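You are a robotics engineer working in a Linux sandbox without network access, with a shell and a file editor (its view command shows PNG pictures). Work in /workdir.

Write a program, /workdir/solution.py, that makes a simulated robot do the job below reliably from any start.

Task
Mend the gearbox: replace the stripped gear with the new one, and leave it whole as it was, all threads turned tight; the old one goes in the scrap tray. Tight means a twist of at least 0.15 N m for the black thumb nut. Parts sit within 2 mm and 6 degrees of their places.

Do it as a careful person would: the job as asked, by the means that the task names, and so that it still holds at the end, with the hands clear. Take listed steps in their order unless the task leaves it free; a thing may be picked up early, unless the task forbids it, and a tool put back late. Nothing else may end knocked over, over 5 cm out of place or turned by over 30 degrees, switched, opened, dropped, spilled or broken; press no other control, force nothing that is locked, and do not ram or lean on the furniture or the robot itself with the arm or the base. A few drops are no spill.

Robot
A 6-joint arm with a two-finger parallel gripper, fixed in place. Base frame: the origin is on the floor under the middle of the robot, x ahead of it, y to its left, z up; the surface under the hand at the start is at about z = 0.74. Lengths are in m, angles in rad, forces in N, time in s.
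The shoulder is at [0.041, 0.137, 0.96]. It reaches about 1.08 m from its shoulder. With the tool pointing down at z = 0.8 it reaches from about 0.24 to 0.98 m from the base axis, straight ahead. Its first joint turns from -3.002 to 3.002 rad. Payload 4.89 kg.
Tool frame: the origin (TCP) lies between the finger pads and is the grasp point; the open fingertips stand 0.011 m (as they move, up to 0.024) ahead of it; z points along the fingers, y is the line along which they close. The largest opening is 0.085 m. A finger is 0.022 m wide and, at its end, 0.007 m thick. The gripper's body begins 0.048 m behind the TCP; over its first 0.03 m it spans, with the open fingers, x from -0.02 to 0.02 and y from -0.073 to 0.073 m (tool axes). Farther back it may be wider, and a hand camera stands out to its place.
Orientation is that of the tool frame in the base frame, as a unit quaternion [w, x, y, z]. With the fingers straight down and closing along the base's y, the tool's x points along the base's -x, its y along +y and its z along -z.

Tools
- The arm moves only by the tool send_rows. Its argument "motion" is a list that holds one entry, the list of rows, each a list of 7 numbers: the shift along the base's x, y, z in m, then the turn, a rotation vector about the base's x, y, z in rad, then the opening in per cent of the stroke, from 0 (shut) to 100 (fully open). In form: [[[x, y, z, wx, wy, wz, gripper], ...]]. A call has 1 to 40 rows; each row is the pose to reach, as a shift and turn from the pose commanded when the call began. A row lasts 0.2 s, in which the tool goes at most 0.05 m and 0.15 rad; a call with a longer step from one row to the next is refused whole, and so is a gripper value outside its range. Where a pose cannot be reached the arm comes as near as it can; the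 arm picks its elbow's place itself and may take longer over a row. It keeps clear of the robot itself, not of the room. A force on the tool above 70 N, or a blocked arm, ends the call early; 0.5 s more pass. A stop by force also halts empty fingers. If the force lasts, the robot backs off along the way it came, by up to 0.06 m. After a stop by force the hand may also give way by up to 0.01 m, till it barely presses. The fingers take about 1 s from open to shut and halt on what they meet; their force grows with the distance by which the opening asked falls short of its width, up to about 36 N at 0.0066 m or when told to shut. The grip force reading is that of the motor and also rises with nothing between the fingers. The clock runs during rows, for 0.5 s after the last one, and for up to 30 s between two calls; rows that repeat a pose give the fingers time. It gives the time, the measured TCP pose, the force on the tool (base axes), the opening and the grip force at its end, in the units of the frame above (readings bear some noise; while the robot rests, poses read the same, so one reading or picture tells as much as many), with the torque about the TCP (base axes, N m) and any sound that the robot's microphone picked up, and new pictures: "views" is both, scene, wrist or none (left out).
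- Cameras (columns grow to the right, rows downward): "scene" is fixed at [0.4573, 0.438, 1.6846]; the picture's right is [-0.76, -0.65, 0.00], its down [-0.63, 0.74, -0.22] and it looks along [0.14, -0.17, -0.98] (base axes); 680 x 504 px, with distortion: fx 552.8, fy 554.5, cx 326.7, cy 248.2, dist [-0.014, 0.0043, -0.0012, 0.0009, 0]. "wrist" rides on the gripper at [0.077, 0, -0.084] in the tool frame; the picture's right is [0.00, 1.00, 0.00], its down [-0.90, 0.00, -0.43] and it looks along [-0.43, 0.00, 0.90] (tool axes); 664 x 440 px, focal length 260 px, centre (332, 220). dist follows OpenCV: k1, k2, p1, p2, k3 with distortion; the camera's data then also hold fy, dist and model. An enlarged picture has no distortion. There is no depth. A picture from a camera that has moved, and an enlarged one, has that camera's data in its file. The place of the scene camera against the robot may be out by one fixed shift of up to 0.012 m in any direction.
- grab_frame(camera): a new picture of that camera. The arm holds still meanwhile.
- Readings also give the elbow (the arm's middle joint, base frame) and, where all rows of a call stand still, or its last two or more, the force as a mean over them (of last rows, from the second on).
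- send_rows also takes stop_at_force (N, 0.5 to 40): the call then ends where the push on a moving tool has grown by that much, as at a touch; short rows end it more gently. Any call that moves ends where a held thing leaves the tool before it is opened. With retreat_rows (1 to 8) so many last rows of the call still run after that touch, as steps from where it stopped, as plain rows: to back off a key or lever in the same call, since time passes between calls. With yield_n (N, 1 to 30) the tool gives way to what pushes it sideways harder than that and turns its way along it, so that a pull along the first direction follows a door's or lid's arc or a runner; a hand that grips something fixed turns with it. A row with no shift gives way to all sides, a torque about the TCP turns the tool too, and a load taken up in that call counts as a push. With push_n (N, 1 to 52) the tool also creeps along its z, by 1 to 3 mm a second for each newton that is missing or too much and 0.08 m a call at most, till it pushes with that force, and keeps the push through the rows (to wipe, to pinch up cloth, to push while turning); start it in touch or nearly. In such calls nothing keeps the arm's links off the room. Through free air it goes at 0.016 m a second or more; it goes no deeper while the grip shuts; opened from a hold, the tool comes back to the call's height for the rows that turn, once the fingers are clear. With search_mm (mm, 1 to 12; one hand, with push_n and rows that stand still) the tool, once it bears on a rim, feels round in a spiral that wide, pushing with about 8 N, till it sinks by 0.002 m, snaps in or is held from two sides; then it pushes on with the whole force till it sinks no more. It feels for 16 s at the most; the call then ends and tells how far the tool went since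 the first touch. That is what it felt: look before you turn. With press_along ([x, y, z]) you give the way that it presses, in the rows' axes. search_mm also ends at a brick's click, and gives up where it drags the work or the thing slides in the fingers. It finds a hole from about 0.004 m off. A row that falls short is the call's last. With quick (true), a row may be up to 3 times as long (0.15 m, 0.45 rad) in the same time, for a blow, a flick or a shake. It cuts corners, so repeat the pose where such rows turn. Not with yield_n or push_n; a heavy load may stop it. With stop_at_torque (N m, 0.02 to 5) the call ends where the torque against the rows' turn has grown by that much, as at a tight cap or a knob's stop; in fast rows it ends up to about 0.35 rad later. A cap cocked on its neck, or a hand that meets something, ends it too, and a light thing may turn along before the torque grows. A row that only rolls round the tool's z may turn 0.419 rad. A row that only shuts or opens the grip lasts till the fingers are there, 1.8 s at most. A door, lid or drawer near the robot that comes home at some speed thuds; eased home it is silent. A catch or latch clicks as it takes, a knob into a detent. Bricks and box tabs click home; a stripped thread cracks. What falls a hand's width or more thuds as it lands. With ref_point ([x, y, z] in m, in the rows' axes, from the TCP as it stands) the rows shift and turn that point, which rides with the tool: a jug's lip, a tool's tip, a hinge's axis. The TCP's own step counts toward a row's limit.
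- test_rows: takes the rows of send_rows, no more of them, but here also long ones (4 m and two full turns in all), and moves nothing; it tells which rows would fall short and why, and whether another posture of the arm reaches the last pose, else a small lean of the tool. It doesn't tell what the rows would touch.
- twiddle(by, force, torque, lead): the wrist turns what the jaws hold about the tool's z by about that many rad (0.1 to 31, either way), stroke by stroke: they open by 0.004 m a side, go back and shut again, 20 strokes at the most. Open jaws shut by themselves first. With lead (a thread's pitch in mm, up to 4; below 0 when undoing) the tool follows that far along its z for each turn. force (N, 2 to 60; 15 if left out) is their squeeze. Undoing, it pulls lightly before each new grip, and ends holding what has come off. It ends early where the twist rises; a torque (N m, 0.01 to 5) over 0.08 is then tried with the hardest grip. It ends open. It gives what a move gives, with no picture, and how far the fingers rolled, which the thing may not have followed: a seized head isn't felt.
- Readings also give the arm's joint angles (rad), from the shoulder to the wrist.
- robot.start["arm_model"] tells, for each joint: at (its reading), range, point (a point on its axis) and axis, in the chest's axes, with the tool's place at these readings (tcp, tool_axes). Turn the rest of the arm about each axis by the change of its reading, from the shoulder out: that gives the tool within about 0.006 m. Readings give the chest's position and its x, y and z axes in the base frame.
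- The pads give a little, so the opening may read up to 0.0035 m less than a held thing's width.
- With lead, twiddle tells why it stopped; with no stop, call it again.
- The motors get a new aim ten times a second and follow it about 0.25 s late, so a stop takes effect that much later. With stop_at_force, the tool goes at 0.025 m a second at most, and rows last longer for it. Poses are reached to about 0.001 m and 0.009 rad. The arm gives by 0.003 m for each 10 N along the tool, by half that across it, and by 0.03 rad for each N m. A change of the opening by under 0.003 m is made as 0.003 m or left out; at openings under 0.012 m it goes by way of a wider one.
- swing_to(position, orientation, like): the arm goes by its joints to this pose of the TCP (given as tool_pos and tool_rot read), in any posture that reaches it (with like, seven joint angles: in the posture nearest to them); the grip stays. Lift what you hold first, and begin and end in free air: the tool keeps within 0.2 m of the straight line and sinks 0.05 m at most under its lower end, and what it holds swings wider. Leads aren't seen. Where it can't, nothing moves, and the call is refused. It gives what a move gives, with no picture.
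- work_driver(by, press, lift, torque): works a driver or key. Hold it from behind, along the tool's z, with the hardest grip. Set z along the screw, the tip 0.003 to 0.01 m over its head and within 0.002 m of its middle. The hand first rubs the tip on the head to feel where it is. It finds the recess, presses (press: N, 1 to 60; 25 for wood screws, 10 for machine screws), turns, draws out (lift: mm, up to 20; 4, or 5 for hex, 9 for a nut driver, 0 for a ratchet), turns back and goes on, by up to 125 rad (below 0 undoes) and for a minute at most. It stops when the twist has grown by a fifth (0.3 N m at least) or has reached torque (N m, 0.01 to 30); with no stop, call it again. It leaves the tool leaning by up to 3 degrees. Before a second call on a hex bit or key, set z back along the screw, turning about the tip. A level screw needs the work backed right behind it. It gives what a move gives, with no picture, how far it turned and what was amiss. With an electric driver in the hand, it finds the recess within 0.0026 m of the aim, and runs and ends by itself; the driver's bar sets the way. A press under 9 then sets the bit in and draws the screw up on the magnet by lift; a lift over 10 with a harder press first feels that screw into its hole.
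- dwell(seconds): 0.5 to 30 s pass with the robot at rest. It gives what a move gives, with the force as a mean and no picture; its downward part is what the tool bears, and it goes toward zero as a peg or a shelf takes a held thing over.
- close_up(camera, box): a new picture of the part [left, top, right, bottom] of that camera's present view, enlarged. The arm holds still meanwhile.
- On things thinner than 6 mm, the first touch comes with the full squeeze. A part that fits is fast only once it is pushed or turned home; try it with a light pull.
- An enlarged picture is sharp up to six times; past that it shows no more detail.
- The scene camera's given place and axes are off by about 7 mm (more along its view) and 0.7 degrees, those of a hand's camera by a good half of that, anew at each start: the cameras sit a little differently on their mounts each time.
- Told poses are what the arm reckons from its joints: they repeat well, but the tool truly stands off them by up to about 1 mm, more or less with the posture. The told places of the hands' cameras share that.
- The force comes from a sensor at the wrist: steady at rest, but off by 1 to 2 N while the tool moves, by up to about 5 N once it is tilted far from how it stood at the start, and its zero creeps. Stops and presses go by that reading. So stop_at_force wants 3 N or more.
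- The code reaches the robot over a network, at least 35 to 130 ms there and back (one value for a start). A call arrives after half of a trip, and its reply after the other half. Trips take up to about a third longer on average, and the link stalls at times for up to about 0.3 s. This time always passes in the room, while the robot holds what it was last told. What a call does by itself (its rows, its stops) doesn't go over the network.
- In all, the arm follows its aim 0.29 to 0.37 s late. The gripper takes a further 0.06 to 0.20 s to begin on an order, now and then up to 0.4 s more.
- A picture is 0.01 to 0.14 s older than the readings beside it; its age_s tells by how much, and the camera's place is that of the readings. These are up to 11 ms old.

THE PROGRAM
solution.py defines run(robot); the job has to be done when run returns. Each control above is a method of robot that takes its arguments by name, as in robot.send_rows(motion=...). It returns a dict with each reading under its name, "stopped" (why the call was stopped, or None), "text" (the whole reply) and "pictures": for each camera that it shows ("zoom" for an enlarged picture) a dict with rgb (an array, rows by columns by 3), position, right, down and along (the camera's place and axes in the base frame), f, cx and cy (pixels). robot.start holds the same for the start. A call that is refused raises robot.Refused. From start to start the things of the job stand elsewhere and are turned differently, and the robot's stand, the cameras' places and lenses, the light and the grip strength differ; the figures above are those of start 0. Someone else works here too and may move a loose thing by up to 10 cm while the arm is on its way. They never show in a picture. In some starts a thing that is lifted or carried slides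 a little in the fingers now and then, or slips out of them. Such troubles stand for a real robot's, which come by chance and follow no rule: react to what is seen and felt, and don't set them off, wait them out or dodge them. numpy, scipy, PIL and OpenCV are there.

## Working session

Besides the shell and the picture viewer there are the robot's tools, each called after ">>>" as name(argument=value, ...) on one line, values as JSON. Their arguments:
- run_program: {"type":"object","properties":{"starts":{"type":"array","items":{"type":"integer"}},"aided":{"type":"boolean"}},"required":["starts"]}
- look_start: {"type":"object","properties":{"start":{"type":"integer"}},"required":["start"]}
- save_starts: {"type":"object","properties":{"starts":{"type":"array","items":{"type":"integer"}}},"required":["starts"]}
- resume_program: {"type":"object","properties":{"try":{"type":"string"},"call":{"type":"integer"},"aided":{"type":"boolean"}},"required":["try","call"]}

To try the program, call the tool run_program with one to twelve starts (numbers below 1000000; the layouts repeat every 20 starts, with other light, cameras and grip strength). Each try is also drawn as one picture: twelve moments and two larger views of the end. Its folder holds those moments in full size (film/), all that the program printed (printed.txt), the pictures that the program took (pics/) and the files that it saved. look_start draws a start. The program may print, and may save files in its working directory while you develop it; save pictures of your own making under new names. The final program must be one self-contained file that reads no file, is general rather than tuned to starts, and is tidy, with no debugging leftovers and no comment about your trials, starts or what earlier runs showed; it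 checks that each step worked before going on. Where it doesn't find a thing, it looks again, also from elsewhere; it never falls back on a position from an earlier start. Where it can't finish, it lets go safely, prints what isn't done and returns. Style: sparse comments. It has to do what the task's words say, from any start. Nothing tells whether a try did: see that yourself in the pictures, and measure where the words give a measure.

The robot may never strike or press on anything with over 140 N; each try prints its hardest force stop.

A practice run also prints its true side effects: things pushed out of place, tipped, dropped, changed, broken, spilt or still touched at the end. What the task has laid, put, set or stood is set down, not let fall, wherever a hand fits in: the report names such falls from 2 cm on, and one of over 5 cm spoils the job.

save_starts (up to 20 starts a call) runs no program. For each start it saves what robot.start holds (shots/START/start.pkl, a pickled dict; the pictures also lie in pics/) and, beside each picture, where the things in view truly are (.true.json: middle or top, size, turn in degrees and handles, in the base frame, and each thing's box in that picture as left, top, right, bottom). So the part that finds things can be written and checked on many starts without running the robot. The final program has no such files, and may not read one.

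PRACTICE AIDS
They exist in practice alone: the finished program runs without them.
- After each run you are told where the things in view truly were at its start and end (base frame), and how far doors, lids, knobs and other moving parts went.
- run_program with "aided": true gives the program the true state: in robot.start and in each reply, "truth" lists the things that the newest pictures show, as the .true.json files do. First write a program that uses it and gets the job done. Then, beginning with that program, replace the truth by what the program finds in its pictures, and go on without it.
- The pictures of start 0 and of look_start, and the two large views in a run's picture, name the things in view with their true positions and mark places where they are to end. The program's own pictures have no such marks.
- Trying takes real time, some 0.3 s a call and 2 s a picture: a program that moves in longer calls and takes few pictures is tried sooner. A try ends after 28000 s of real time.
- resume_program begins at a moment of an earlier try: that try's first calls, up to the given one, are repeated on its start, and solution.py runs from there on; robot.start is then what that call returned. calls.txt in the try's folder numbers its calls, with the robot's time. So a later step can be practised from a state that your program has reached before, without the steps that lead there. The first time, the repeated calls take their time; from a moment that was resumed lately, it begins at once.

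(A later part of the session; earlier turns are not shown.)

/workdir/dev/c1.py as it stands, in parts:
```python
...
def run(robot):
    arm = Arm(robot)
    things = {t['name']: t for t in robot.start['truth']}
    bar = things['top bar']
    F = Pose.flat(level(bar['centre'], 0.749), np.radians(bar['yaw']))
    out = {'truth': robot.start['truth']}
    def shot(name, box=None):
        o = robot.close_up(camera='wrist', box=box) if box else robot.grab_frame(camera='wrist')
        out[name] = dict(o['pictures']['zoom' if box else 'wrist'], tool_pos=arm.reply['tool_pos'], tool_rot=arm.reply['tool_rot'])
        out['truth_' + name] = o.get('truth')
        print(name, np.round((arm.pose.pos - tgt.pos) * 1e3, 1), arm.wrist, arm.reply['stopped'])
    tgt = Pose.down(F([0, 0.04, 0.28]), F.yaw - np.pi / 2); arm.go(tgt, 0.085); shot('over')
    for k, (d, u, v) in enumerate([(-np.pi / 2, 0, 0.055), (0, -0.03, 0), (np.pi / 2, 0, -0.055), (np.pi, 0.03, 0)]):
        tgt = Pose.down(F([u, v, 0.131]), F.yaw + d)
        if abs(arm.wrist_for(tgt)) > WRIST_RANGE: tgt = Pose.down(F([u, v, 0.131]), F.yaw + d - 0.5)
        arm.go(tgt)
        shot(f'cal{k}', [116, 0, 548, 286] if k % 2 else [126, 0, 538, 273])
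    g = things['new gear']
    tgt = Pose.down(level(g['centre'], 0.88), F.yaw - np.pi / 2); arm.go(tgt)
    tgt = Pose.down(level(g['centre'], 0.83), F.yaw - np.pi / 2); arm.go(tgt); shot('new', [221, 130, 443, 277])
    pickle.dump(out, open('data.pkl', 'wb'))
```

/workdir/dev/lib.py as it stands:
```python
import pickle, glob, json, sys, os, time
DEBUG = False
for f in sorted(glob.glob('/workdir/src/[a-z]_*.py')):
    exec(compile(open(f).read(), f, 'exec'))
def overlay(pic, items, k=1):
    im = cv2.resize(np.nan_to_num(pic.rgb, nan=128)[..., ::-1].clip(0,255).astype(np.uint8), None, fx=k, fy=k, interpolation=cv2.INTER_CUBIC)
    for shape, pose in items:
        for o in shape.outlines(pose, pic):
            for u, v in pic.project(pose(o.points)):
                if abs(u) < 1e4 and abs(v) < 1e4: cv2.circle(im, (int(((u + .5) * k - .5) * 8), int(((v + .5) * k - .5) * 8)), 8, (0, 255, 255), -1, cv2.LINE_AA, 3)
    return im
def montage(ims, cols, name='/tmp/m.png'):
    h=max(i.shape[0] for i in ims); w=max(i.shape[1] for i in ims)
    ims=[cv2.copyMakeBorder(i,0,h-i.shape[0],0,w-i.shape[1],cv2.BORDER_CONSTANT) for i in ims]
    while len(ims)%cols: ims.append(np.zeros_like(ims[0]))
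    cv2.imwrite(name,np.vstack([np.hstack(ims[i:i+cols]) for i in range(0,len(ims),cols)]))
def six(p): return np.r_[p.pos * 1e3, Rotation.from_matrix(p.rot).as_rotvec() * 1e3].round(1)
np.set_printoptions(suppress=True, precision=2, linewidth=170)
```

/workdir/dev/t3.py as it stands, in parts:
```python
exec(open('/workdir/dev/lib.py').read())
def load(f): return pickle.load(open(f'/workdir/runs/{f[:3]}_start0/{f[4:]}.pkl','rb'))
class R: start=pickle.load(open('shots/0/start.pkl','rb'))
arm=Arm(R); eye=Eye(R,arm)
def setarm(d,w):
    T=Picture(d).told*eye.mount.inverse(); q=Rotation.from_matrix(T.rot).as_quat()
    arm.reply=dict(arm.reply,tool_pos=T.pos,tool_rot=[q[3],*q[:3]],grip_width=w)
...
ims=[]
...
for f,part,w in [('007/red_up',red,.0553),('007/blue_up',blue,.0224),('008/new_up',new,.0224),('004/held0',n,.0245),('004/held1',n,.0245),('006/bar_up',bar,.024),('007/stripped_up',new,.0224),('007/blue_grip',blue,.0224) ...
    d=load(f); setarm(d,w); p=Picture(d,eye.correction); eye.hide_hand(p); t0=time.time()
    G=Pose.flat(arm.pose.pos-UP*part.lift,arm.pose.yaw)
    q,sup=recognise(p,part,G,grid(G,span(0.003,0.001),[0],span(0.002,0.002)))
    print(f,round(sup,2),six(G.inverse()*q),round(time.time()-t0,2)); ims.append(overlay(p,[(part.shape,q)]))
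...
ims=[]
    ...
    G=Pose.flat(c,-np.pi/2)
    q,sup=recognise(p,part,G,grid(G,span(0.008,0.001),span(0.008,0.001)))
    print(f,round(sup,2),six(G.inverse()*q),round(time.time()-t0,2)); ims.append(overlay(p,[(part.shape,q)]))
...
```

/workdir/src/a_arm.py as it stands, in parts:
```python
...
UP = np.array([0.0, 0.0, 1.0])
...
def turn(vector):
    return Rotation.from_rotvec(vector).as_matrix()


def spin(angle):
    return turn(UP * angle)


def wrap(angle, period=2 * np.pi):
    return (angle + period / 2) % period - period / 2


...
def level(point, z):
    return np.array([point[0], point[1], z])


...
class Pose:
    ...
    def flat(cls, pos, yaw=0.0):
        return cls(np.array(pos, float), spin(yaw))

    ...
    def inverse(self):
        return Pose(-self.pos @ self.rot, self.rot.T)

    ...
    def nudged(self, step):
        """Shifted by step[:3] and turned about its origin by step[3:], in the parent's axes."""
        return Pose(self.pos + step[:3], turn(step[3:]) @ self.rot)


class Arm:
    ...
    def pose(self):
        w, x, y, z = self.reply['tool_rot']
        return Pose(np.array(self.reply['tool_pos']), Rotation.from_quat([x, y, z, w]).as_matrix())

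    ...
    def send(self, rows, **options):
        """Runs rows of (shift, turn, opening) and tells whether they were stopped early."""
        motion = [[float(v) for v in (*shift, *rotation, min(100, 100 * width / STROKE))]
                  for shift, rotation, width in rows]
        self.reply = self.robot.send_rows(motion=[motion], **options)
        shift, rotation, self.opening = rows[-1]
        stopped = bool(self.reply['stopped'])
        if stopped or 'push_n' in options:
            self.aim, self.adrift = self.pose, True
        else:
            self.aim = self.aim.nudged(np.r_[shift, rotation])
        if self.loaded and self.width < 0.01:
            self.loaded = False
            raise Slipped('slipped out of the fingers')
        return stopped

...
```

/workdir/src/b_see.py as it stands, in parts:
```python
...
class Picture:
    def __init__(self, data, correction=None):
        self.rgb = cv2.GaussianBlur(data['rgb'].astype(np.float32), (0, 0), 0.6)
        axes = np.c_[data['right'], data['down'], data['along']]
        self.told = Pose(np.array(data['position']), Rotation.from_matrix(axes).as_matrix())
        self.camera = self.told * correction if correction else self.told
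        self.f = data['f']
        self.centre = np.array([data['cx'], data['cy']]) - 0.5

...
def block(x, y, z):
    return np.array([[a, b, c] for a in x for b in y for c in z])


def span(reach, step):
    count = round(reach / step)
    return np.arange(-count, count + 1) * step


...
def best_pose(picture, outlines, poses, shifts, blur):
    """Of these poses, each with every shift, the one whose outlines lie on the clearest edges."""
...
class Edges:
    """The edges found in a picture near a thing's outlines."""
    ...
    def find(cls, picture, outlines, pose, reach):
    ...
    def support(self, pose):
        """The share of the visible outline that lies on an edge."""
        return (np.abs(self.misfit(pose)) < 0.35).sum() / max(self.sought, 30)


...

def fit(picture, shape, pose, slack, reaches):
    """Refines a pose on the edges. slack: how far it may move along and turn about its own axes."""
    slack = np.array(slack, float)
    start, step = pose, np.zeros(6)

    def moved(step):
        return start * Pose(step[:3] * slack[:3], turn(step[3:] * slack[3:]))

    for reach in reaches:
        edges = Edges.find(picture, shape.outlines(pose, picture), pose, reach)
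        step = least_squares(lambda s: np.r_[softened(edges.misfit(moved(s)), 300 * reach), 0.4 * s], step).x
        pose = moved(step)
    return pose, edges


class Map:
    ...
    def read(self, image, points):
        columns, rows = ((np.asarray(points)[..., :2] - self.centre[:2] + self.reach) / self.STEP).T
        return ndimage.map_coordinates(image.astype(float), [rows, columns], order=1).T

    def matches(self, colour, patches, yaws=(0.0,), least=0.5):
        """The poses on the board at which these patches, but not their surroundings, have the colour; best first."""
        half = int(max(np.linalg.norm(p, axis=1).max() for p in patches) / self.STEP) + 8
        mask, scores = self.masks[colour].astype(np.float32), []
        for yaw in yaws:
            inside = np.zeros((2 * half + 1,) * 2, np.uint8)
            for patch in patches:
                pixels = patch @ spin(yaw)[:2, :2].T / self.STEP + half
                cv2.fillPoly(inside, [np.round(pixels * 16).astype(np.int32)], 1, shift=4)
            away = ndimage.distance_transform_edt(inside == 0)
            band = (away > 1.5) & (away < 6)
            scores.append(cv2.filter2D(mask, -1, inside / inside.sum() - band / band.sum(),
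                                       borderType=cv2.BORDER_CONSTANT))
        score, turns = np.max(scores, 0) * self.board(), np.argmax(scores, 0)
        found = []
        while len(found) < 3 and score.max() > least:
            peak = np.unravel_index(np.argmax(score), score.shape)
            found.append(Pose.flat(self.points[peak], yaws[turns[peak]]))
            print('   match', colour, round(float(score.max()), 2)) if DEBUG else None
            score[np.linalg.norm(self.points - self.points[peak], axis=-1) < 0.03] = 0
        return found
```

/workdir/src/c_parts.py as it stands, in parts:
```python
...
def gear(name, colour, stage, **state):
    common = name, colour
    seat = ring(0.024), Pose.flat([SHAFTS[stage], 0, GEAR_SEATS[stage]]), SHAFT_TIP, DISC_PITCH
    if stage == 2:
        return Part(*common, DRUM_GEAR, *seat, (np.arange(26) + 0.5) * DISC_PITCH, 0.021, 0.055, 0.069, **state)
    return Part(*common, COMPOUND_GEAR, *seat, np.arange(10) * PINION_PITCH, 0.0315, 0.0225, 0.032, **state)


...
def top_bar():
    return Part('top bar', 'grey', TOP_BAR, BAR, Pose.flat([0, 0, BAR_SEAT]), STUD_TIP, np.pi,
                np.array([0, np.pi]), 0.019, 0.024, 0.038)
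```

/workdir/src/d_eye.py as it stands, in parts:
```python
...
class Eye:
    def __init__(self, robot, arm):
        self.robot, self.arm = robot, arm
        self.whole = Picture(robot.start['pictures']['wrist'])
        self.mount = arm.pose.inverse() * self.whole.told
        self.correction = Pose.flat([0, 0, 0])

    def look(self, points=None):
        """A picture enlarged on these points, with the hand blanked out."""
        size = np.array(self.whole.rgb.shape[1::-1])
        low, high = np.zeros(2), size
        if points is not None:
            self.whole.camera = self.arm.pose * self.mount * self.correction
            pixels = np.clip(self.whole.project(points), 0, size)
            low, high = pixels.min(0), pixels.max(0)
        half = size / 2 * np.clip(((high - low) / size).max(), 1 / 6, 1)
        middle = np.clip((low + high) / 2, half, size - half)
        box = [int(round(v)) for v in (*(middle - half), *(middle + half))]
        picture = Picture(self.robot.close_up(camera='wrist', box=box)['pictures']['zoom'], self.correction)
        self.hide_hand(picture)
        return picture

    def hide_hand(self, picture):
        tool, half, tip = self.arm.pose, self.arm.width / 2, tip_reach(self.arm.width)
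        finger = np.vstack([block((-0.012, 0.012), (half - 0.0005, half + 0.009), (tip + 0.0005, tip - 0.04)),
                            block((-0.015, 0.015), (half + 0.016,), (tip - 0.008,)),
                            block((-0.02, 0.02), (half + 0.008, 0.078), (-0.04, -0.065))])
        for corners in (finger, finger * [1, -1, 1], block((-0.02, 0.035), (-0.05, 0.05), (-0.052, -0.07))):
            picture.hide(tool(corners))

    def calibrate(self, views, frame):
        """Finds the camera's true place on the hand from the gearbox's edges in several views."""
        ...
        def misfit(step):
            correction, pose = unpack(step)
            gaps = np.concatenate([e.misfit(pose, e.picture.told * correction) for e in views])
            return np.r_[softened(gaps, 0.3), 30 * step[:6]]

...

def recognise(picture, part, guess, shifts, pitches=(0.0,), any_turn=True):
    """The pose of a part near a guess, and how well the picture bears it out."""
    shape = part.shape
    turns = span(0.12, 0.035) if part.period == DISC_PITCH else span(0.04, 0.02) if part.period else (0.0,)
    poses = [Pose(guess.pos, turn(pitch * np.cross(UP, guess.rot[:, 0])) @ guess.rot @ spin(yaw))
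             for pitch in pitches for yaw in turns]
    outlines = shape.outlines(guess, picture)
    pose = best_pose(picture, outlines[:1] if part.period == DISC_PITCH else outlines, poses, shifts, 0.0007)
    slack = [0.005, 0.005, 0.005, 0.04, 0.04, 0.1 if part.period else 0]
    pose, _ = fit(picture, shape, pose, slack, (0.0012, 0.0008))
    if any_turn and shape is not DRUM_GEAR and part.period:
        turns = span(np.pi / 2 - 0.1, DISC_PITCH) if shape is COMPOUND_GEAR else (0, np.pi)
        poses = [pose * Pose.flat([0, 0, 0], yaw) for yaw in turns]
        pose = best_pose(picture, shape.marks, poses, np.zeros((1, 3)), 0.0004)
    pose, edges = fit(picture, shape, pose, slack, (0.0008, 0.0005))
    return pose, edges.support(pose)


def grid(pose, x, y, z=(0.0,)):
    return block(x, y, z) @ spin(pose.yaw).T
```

View /tmp/m3.png

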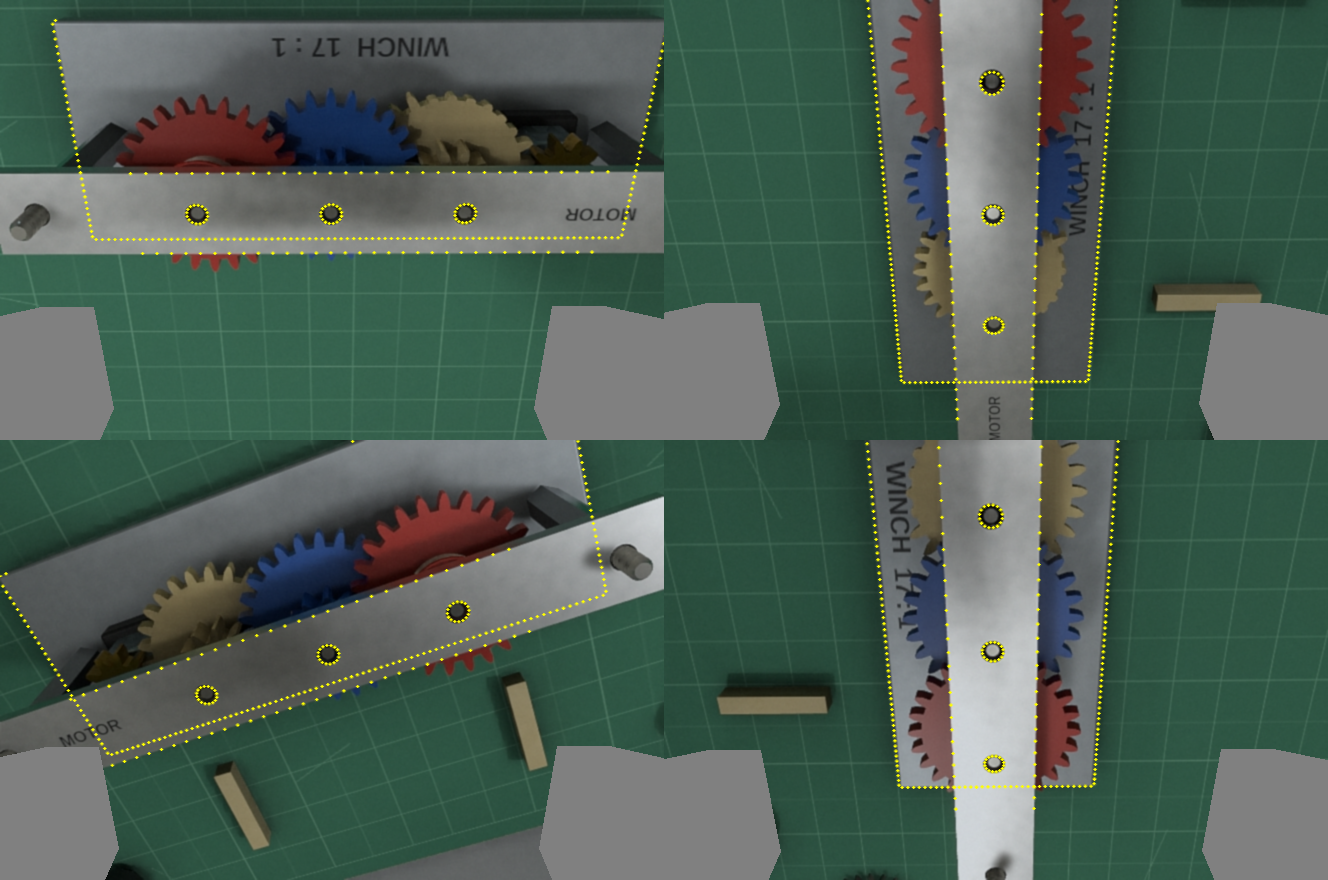

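```bash
cd /workdir && cat runs/007_start0/pics/000_wrist.json; echo; cat runs/006_start0/pics/000_wrist.json; echo; cat shots/0/pics/000_wrist.json; echo; cat > /tmp/d.py <<'E'
exec(open('/workdir/dev/t3.py').read().split("F=Pose.flat([0.667")[0])
print(six(eye.mount))
for f in ['006/cal0','006/cal1','006/cal2','006/cal3','006/cal4','007/red_up','007/blue_up','007/blue_put','007/red_put','008/new_up']:
    d=load(f); setarm(d,0.02); print(f, six(arm.pose)[:3], (arm.pose.rot[:,2]*1e3).round(1), round(arm.pose.yaw,4), d['f'],d['cx'],d['cy'])
for s in (1,8):
    d = pickle.load(open(f'/workdir/runs/012_start{s}/data.pkl', 'rb'))
    for k in ['over','cal0','cal1','cal2','cal3','new']:
        arm.reply=d[k]; print(s,k,six(arm.pose.inverse()*Picture(d[k]).told))
E
python3 /tmp/d.py; head -c 1500 runs/007_start0/printed.txt
```

```text
{"position": [0.4481, 0.2003, 1.1352], "right": [-0.0011, 1.0, -0.0006], "down": [0.9029, 0.0013, 0.4297], "along": [0.4297, -0.0001, -0.9029], "f": 260.4, "cx": 332.0, "cy": 220.0, "age_s": 0.107}
[  76.1    1.3  -84.7 -349.3 -347.5 1543.8]
006/cal0 [667.4 289.9 899.3] [   -6.     -4.7 -1000. ] -3.141 624.3 330.8 216.4
006/cal1 [669.3 290.1 899.5] [    0.7    -5.1 -1000. ] -1.5707 622.8 332.0 212.8
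006/cal2 [669.  292.3 899.5] [   -1.1     0.3 -1000. ] -0.3448 624.3 335.6 216.4
006/cal3 [667.  291.2 899.2] [   -3.      3.1 -1000. ] 1.5675 626.2 334.4 218.8
006/cal4 [667.8 291.9 899.2] [   -0.5     5.1 -1000. ] 0.7405 624.3 335.6 216.4
007/red_up [669.2 253.7 875.2] [   -1.7     3.6 -1000. ] -1.5693 622.8 333.2 102.8
007/blue_up [668.6 291.1 875.2] [    3.3     1.4 -1000. ] -1.573 624.3 335.6 108.5
007/blue_put [761.2 310.3 840.4] [    3.7     1.2 -1000. ] -1.5727 909.5 337.2 230.5
007/red_put [762.1 220.8 840.6] [   -0.8     3.5 -1000. ] -1.5695 909.5 335.5 234.0
008/new_up [669.2 327.5 875.2] [    0.8     1.  -1000. ] -1.5695 622.8 334.4 107.6
1 over [  78.3   -1.5  -84.6 -348.7 -347.9 1542.9]
1 cal0 [  78.5   -1.2  -84.8 -348.7 -349.9 1542.7]
1 cal1 [  78.1    1.6  -85.1 -349.6 -346.7 1541.5]
1 cal2 [  75.4    1.1  -84.8 -348.6 -347.6 1541.8]
1 cal3 [  75.7   -1.5  -84.8 -350.3 -349.6 1541.5]
1 new [  78.5   -1.3  -84.6 -349.5 -349.1 1540.7]
8 over [  75.1   -0.5  -84.8 -349.5 -349.3 1543. ]
8 cal0 [  74.7   -0.4  -84.8 -349.2 -349.3 1543. ]
8 cal1 [  77.2   -1.5  -85.  -346.5 -348.4 1543.9]
8 cal2 [  78.3    0.5  -84.9 -348.4 -348.6 1544.6]
8 cal3 [  76.3    1.5  -85.1 -350.2 -346.3 1542. ]
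8 new [  75.2   -0.7  -84.6 -350.  -350.  1542.7]
red (469.9, [0.6673, 0.2529, 0.8252], [-0.4, 0.7, 0.7], 0.0553, 35.6, None, [])
[('red drum gear', [0.667, 0.253, 0.813], -90.0, 0), ('motor pinion', [0.667, 0.363, 0.794], 0.0, None)]
(472.9, [0.6669, 0.2528, 0.8751], [-0.6, 0.8, -0.3], 0.0553, 35.5, None, [])
[('red drum gear', [0.667, 0.253, 0.863], -90.0, 0), ('motor pinion', [0.667, 0.363, 0.794], 0.0, None)]
(477.7, [0.7605, 0.2192, 0.769], [-0.8, 0.4, 0.9], 0.0553, 35.6, "stopped in row 8: the force on the tool changed by as much as was asked; the commanded pose now lies on the row's line, as far along as the tool got", [])
[('red drum gear', [0.76, 0.22, 0.757], -90.0, 0)]
blue (485.4, [0.6669, 0.2903, 0.8295], [-0.3, 0.4, 0.6], 0.0224, 36.1, None, [])
[('blue gear', [0.667, 0.29, 0.806], -90.0, 0), ('motor pinion', [0.667, 0.363, 0.794], 0.0, None)]
(488.0, [0.6664, 0.2906, 0.8751], [-0.7, 0.4, -0.1], 0.0224, 35.2, None, [])
[('blue gear', [0.667, 0.29, 0.852], -90.0, 0), ('motor pinion', [0.667, 0.363, 0.794], 0.0, None)]
(492.7, [0.7602, 0.3103, 0.7805], [-0.3, 0.7, 0.5], 0.0224, 35.5, "stopped in row 8: the force on the tool changed by as much as was asked; the commanded pose now lies on the row's line, as far along as the tool got", [])
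[('blue gear', [0.76, 0.31, 0.757], -90.0, 0)]
stripped (500.3, [0.667, 0.3264, 0.8219], [-0.5, 0.5, 0.6], 0.0224, 36.1, None, [])
[('stripped gear', [0.669, 0.327, 0.799], -90.0, 0), ('motor pinion', [0.667, 0.363, 0.794], 0.0, None)]
(503.1, [0.6663, 0.3263, 0.8751], [-0.4, 1.0,cat: runs/007_start0/pics/000_wrist.json: No such file or directory
cat: runs/006_start0/pics/000_wrist.json: No such file or directory
```

```bash
cd /workdir && python3 - <<'E'
s=open('src/b_see.py').read()
s=s.replace("def __init__(self, data, correction=None):","def __init__(self, data):")
s=s.replace("""        self.camera = self.told * correction if correction else self.told
""","""        self.camera = self.told
""")
s=s.replace("""            print('   match', colour, round(float(score.max()), 2)) if DEBUG else None
            score[np.linalg.norm(self.points - self.points[peak], axis=-1) < 0.03] = 0
""","""            score[np.linalg.norm(self.points - self.points[peak], axis=-1) < half * self.STEP] = 0
""")
open('src/b_see.py','w').write(s)
s=open('src/a_arm.py').read()
s=s.replace("""        if stopped or 'push_n' in options:
            self.aim, self.adrift = self.pose, True
        else:
            self.aim = self.aim.nudged(np.r_[shift, rotation])
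""","""        share = (self.pose.pos - self.aim.pos) @ shift / max(shift @ shift, 1e-9) if stopped else 1
        self.aim = self.aim.nudged(share * np.r_[shift, rotation])
        if 'push_n' in options or stopped and 'stop_at_force' not in options:
            self.aim, self.adrift = self.pose, True
""")
open('src/a_arm.py','w').write(s)
s=open('src/d_eye.py').read()
s=s.replace("""        picture = Picture(self.robot.close_up(camera='wrist', box=box)['pictures']['zoom'], self.correction)
""","""        picture = Picture(self.robot.close_up(camera='wrist', box=box)['pictures']['zoom'])
        # The tool's position is told more truly than the camera's.
        picture.told.pos = self.arm.pose.pos - picture.told.rot @ self.mount.inverse().pos
        picture.camera = picture.told * self.correction
""")
a=s.index('def recognise'); b=s.index('def grid')
s=s[:a]+'''LYING = [0.005, 0.005, 0, 0, 0, 0.1]
LEANING = [0.005, 0.005, 0.01, 0.15, 0.15, 0.1]
HELD = [0.005, 0.0005, 0.003, 0.003, 0.04, 0.1]


def recognise(picture, part, guess, shifts, slack, leans=((0, 0, 0),), heading=None):
    """The pose of a part near a guess, and how well the picture bears it out.

    Shifts, leans and slack go by the axes of the heading, or else of the guess."""
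    shape, toothed = part.shape, part.period == DISC_PITCH
    axes = spin(guess.yaw if heading is None else heading)
    turns = span(0.12, 0.035) if toothed else span(0.04, 0.02) if part.period else (0.0,)
    poses = [Pose(guess.pos, turn(axes @ lean) @ guess.rot @ spin(yaw)) for lean in leans for yaw in turns]
    outlines = shape.outlines(guess, picture)
    pose = best_pose(picture, outlines[:1] if toothed else outlines, poses, shifts @ axes.T, 0.0007)
    slack = np.array(slack) * [1, 1, 1, 1, 1, part.period > 0]
    pose, _ = fit(picture, shape, pose, slack, (0.0012, 0.0008), axes)
    if shape is COMPOUND_GEAR or shape is TOP_BAR:
        turns = span(np.pi / 2 - 0.1, DISC_PITCH) if toothed else (0, np.pi)
        poses = [Pose(pose.pos, pose.rot @ spin(yaw)) for yaw in turns]
        pose = best_pose(picture, shape.marks, poses, np.zeros((1, 3)), 0.0004)
    pose, edges = fit(picture, shape, pose, slack, (0.0008, 0.0005), axes)
    return pose, edges.support(pose)
'''
open('src/d_eye.py','w').write(s)
s=open('src/b_see.py').read()
s=s.replace('''def fit(picture, shape, pose, slack, reaches):
    """Refines a pose on the edges. slack: how far it may move along and turn about its own axes."""
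    slack = np.array(slack, float)
    start, step = pose, np.zeros(6)

    def moved(step):
        return start * Pose(step[:3] * slack[:3], turn(step[3:] * slack[3:]))
''','''def fit(picture, shape, pose, slack, reaches, axes=np.eye(3)):
    """Refines a pose on the edges. slack: how far it may move along and turn about the axes."""
    start, step = pose, np.zeros(6)

    def moved(step):
        return start.nudged(((step * slack).reshape(2, 3) @ axes.T).ravel())
''')
open('src/b_see.py','w').write(s)
s=open('dev/t3.py').read()
s=s.replace("def load(f): return pickle.load(open(f'/workdir/runs/{f[:3]}_start0/{f[4:]}.pkl','rb'))","""def load(f):
    d=pickle.load(open(f'/workdir/runs/{f[:3]}_start0/{f[4:]}.pkl','rb')); d['position']=d['position']-[0.0008,0.0012,0]; return d
def Pic(d):
    p=Picture(d); p.camera=p.told*eye.correction; return p
def grid(pose, x, y, z=(0.0,)): return block(x, y, z)""")
s=s.replace("eye=Eye(R,arm)","eye=Eye(R,arm); eye.mount.pos=np.array([0.0769,0,-0.0847])").replace("Picture(d,eye.correction)","Pic(d)")
s=s.replace("span(0.002,0.002)))","span(0.002,0.002)),HELD)").replace("span(0.008,0.001)))","span(0.008,0.001)),LYING)")
open('dev/t3.py','w').write(s)
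E
python3 dev/t3.py
```

```text
0.4708171206225681
0.8768115942028986
0.4497991967871486
0.856
0.7637795275590551
[ 1.1  2.2  5.  -2.4 -0.4  6.4] [-0.9 -0.   0.   0.   0.  -1.8] [np.float64(0.51), np.float64(0.88), np.float64(0.47), np.float64(0.89), np.float64(0.79)]
007/red_up 0.77 [-1.9  0.  -1.5  1.9 -7.  -4.8] 0.05
007/blue_up 0.82 [ -0.4   0.1  -1.6  -0.1 -19.3  -0.9] 0.03
008/new_up 0.81 [ -0.4   0.   -0.7  -0.5 -19.6   4. ] 0.04
004/held0 0.94 [-1.2  0.1 -2.1 -0.2 -3.  -0. ] 0.02
004/held1 0.96 [ -0.5   0.1  -4.1  -0.1 -22.9  -0. ] 0.02
006/bar_up 0.59 [ 0.5 -0.1  0.5 -0.1 -5.9 -0.6] 0.04
007/stripped_up 0.83 [ -1.1   0.   -0.8  -0.2 -18.7  -1. ] 0.03
007/blue_grip 0.67 [ -0.6   0.1  -1.8  -0.3 -13.9  -1.2] 0.04
007/red_put 0.84 [-0.4  0.8  0.   0.   0.  -5.8] 0.08
007/blue_put 0.85 [-0.6  0.2  0.   0.   0.  -2.8] 0.08
007/new 0.85 [ -0.3  -0.    0.    0.    0.  859. ] 0.08
004/put0 0.83 [-0.3  0.4  0.   0.   0.   0. ] 0.02
006/bar_put 0.45 [-0.4 -0.1  0.   0.   0.  -4.1] 0.11
007/stripped_put 0.69 [-0.4 -0.3  0.   0.   0.  -3.8] 0.08
006/red 0.63 [-0.6  0.   0.   0.   0.  -3.5] 0.09
009/barset 0.46 [-0.5 -2.8  0.   0.   0.  31. ] 0.1
```

```bash
cd /workdir && cat > dev/t4.py <<'E'
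exec(open('/workdir/dev/t3.py').read().split("ims=[]")[0])
red,blue,new,n,bar=gear('r','red',2),gear('b','blue',1),gear('n','white',0),nut('n',0.09),top_bar()
def groups(p,part,q,tag):
    out={}
    for j,o in enumerate(part.shape.outlines(q,p)):
        e=Edges.find(p,[o],q,0.0009); m=e.misfit(q)
        r=np.hypot(*e.points[:,:2].T)
        for mi,ri,pt,nm in zip(m,r,e.points,e.normals):
            key=(j,round(pt[2]*1e3),round(ri*1e3) if part.period==DISC_PITCH else round(abs(nm[0])) if part is bar and j==0 else 0)
            out.setdefault(key,[]).append(mi)
    print(tag,' '.join(f'{k[0]}/z{k[1]}/r{k[2]}:{np.median(v):+.2f}' for k,v in sorted(out.items()) if len(v)>2))
for f,part,c in [('007/red_put',red,(0.76,0.22,0.749)),('007/blue_put',blue,(0.76,0.31,0.749)),('007/new',new,(0.605,0.108,0.749)),('004/put0',n,(0.55,0.44,0.749)),('004/put1',n,(0.55,0.16,0.749)),('006/bar_put',bar,(0.572,0.3,0.7575)),('009/barset',bar,(0.667,0.3,0.822))]:
    d=load(f); setarm(d,0.07 if part is red else 0.04); p=Pic(d); eye.hide_hand(p)
    G=Pose.flat(c,-np.pi/2)
    q,sup=recognise(p,part,G,grid(G,span(0.008,0.001),span(0.008,0.001)),LYING); groups(p,part,q,f)
    if f=='006/bar_put': ims=[overlay(p,[(part.shape,q)],2)]
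for f,part,w in [('007/red_up',red,.0553),('007/blue_up',blue,.0224),('008/new_up',new,.0224),('004/held0',n,.0245),('004/held1',n,.0245),('006/bar_up',bar,.024)]:
    d=load(f); setarm(d,w); p=Pic(d); eye.hide_hand(p)
    G=Pose.flat(arm.pose.pos-UP*part.lift,arm.pose.yaw)
    q,sup=recognise(p,part,G,grid(G,span(0.003,0.001),[0],span(0.002,0.002)),[0.005,0.0005,0,0,0,0.1]); groups(p,part,q,f); print(six(G.inverse()*q))
ims.append(overlay(p,[(part.shape,q)],2)); montage(ims,1)
for s in (1,8,9,3,15,10):
    d = pickle.load(open(f'/workdir/runs/012_start{s}/data.pkl', 'rb')); T = {t['name']: t for t in d['truth']}
    F = Pose.flat(level(T['top bar']['centre'], 0.749), np.radians(T['top bar']['yaw']))
    eye.correction=Pose.flat([0,0,0])
    def P(k):
        arm.reply=dict(d[k],grip_width=0.085); p=Picture(d[k]); p.told.pos=arm.pose.pos-p.told.rot@eye.mount.inverse().pos; p.camera=p.told*eye.correction; return p
    views=[]
    for k in range(4):
        p=P(f'cal{k}')
        q=best_pose(p,GEARBOX.outlines(F,p),[F*Pose.flat([0,0,0],a) for a in span(0.04,0.02)],grid(F,span(0.015,0.0015),span(0.015,0.0015)),0.0015)
        q,e=fit(p,GEARBOX,q,[0.01]*5+[0.02],(0.003,0.002,0.001)); views.append(e)
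    F2,views=eye.calibrate(views,F); print(s,six(eye.correction),six(F.inverse()*F2),[float(round(e.support(F2),2)) for e in views])
    p=P('new'); G=Pose.flat(level(T['new gear']['centre'],0.749),np.radians(T['new gear']['yaw']))
    q,sup=recognise(p,new,G,grid(G,span(0.008,0.001),span(0.008,0.001)),LYING); groups(p,new,q,f'   {sup:.2f} {(q.pos-G.pos)[:2]*1e3} {wrap(q.yaw-G.yaw,np.pi):.3f}')
E
python3 dev/t4.py
```

```text
0.4708171206225681
0.8768115942028986
0.4497991967871486
0.856
0.7637795275590551
[ 1.1  2.2  5.  -2.4 -0.4  6.4] [-0.9 -0.   0.   0.   0.  -1.8] [np.float64(0.51), np.float64(0.88), np.float64(0.47), np.float64(0.89), np.float64(0.79)]
007/red_put 0/z0/r23:-0.30 0/z0/r24:-0.07 0/z0/r26:-0.08 0/z0/r27:-0.13 0/z0/r28:-0.33 0/z6/r23:-0.42 0/z6/r24:-0.06 0/z6/r26:-0.04 0/z6/r27:-0.12 0/z6/r28:-0.32 1/z16/r13:-0.23 2/z16/r3:-0.01
007/blue_put 0/z0/r23:-0.18 0/z0/r24:+0.01 0/z0/r26:+0.00 0/z0/r27:-0.08 0/z0/r28:-0.22 0/z6/r23:-0.52 0/z6/r24:-0.16 0/z6/r26:-0.13 0/z6/r27:-0.22 0/z6/r28:-0.46 1/z16/r7:+0.02 1/z16/r8:+0.16 1/z16/r10:+0.12 1/z16/r11:+0.09 1/z16/r12:-0.19 2/z16/r3:-0.00
007/new 0/z0/r23:-0.25 0/z0/r24:+0.02 0/z0/r26:+0.04 0/z0/r27:-0.09 0/z0/r28:-0.27 0/z6/r23:-0.60 0/z6/r24:-0.17 0/z6/r26:-0.13 0/z6/r27:-0.26 0/z6/r28:-0.53 1/z16/r7:+0.01 1/z16/r8:+0.16 1/z16/r10:+0.07 1/z16/r11:+0.05 1/z16/r12:-0.23 2/z16/r3:-0.01
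004/put0 0/z4/r0:-0.05 0/z14/r0:-0.00 1/z14/r0:+0.01
004/put1 0/z4/r0:-0.09 0/z14/r0:-0.01 1/z14/r0:+0.01
006/bar_put 0/z0/r0:+0.55 0/z0/r1:+1.21 0/z5/r0:+0.26 0/z5/r1:+0.58 1/z5/r0:-0.20 2/z5/r0:-0.13 3/z5/r0:-0.05 4/z5/r0:-0.16 5/z5/r0:-0.36
009/barset 0/z0/r0:+0.62 0/z5/r0:+0.18 1/z5/r0:+0.29 2/z5/r0:+0.18 3/z5/r0:+0.19 5/z5/r0:+0.18
007/red_up 0/z0/r23:+0.04 0/z0/r24:-0.07 0/z0/r26:-0.06 0/z0/r27:-0.10 0/z0/r28:+0.11 0/z6/r23:-0.00 0/z6/r24:+0.00 0/z6/r26:+0.02 0/z6/r27:+0.06 0/z6/r28:+0.18 1/z16/r13:-0.05 2/z16/r3:-0.03
[-2.3  0.  -2.   0.   0.  -4.4]
007/blue_up 0/z0/r23:+0.04 0/z0/r24:-0.00 0/z0/r26:+0.03 0/z0/r27:+0.04 0/z0/r28:+0.03 0/z6/r23:+0.11 0/z6/r24:+0.03 0/z6/r26:+0.03 0/z6/r27:-0.10 0/z6/r28:+0.12 1/z16/r7:+0.02 1/z16/r8:+0.00 1/z16/r10:-0.15 1/z16/r11:+0.09 2/z16/r3:-0.00
[-0.9  0.1 -2.   0.   0.  -0.7]
008/new_up 0/z0/r23:+0.04 0/z0/r24:+0.05 0/z0/r26:+0.07 0/z0/r27:+0.04 0/z0/r28:+0.08 0/z6/r23:-0.09 0/z6/r24:+0.11 0/z6/r26:+0.13 0/z6/r27:+0.08 0/z6/r28:+0.22 1/z16/r7:+0.19 1/z16/r8:-0.01 1/z16/r10:+0.23 1/z16/r11:+0.33 1/z16/r12:+0.48 2/z16/r3:+0.00
[-1.2  0.  -2.   0.   0.   4. ]
004/held0 0/z4/r0:-0.03 0/z14/r0:-0.03 1/z14/r0:+0.06
[-1.2  0.1 -2.   0.   0.   0. ]
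004/held1 0/z4/r0:-0.38 0/z14/r0:-0.38 1/z14/r0:+0.02
[ 0.9  0.1 -2.   0.   0.   0. ]
006/bar_up 0/z0/r0:+0.48 0/z5/r0:-0.12 1/z5/r0:-0.00 2/z5/r0:+0.16 3/z5/r0:+0.06 4/z5/r0:-0.05
[ 1.5 -0.1  2.   0.   0.   1.6]
1 [-2.  -2.   6.4 -6.4 -4.1  6.5] [-0.2 -0.1  0.   0.   0.   1.5] [0.84, 0.88, 0.85, 0.83]
   0.71 [0.05 0.29] 0.007 0/z0/r23:-0.31 0/z0/r24:+0.00 0/z0/r26:-0.02 0/z0/r27:-0.09 0/z0/r28:-0.23 0/z6/r23:-0.62 0/z6/r24:-0.13 0/z6/r26:-0.13 0/z6/r27:-0.28 0/z6/r28:-0.49 1/z16/r7:-0.02 1/z16/r8:+0.13 1/z16/r10:+0.01 1/z16/r11:+0.01 1/z16/r12:-0.25 2/z16/r3:-0.07
8 [ 4.4  0.2  5.   9.2 -8.   6.4] [-0.2 -0.1  0.   0.   0.  -4. ] [0.85, 0.87, 0.86, 0.87]
   0.67 [-0.    0.24] -0.001 0/z0/r23:-0.30 0/z0/r24:-0.01 0/z0/r26:-0.01 0/z0/r27:-0.09 0/z0/r28:-0.22 0/z6/r23:-0.57 0/z6/r24:-0.11 0/z6/r26:-0.10 0/z6/r27:-0.22 0/z6/r28:-0.54 1/z16/r7:-0.05 1/z16/r8:+0.13 1/z16/r10:+0.01 1/z16/r11:+0.02 1/z16/r12:-0.34 2/z16/r3:-0.09
9 [-1.1 -1.9  4.8 -1.   4.7 -5.2] [-0.4  0.2  0.   0.   0.   3. ] [0.84, 0.86, 0.85, 0.8]
   0.76 [-0.57  0.02] 0.012 0/z0/r23:-0.25 0/z0/r24:+0.02 0/z0/r26:+0.04 0/z0/r27:-0.12 0/z0/r28:-0.22 0/z6/r23:-0.70 0/z6/r24:-0.16 0/z6/r26:-0.16 0/z6/r27:-0.35 0/z6/r28:-0.54 1/z16/r7:-0.01 1/z16/r8:+0.16 1/z16/r10:+0.06 1/z16/r11:+0.02 1/z16/r12:-0.27 2/z16/r3:-0.03
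3 [  1.2  -4.6   8.9   1.9  -2.7 -10.8] [0.3 0.3 0.  0.  0.  5.9] [0.84, 0.87, 0.8, 0.87]
   0.73 [0.42 0.29] 0.002 0/z0/r23:-0.26 0/z0/r24:-0.02 0/z0/r26:+0.02 0/z0/r27:-0.11 0/z0/r28:-0.20 0/z6/r23:-0.55 0/z6/r24:-0.13 0/z6/r26:-0.16 0/z6/r27:-0.24 0/z6/r28:-0.52 1/z16/r7:+0.01 1/z16/r8:+0.12 1/z16/r10:+0.05 1/z16/r11:+0.05 1/z16/r12:-0.20 2/z16/r3:-0.01
15 [ 0.   2.6  3.9 -4.2  1.4  1.3] [ 0.   0.7  0.   0.   0.  -2.3] [0.8, 0.84, 0.8, 0.86]
   0.68 [ 0.46 -0.36] -0.004 0/z0/r23:-0.25 0/z0/r24:+0.00 0/z0/r26:+0.03 0/z0/r27:-0.12 0/z0/r28:-0.31 0/z6/r23:-0.67 0/z6/r24:-0.16 0/z6/r26:-0.20 0/z6/r27:-0.33 0/z6/r28:-0.58 1/z16/r7:-0.08 1/z16/r8:+0.12 1/z16/r10:+0.02 1/z16/r11:-0.00 1/z16/r12:-0.28 2/z16/r3:-0.02
10 [ 1.3 -0.5  5.  -2.3 -1.1  0.3] [-0.  -0.   0.   0.   0.  -2.2] [0.82, 0.88, 0.86, 0.84]
   0.68 [ 0.09 -0.32] -0.004 0/z0/r23:-0.33 0/z0/r24:+0.05 0/z0/r26:+0.04 0/z0/r27:-0.22 0/z0/r28:-0.11 0/z6/r23:-0.65 0/z6/r24:-0.14 0/z6/r26:-0.21 0/z6/r27:-0.31 0/z6/r28:-0.54 1/z16/r7:-0.05 1/z16/r8:+0.17 1/z16/r10:+0.06 1/z16/r11:+0.03 1/z16/r12:-0.20 2/z16/r3:-0.02
```

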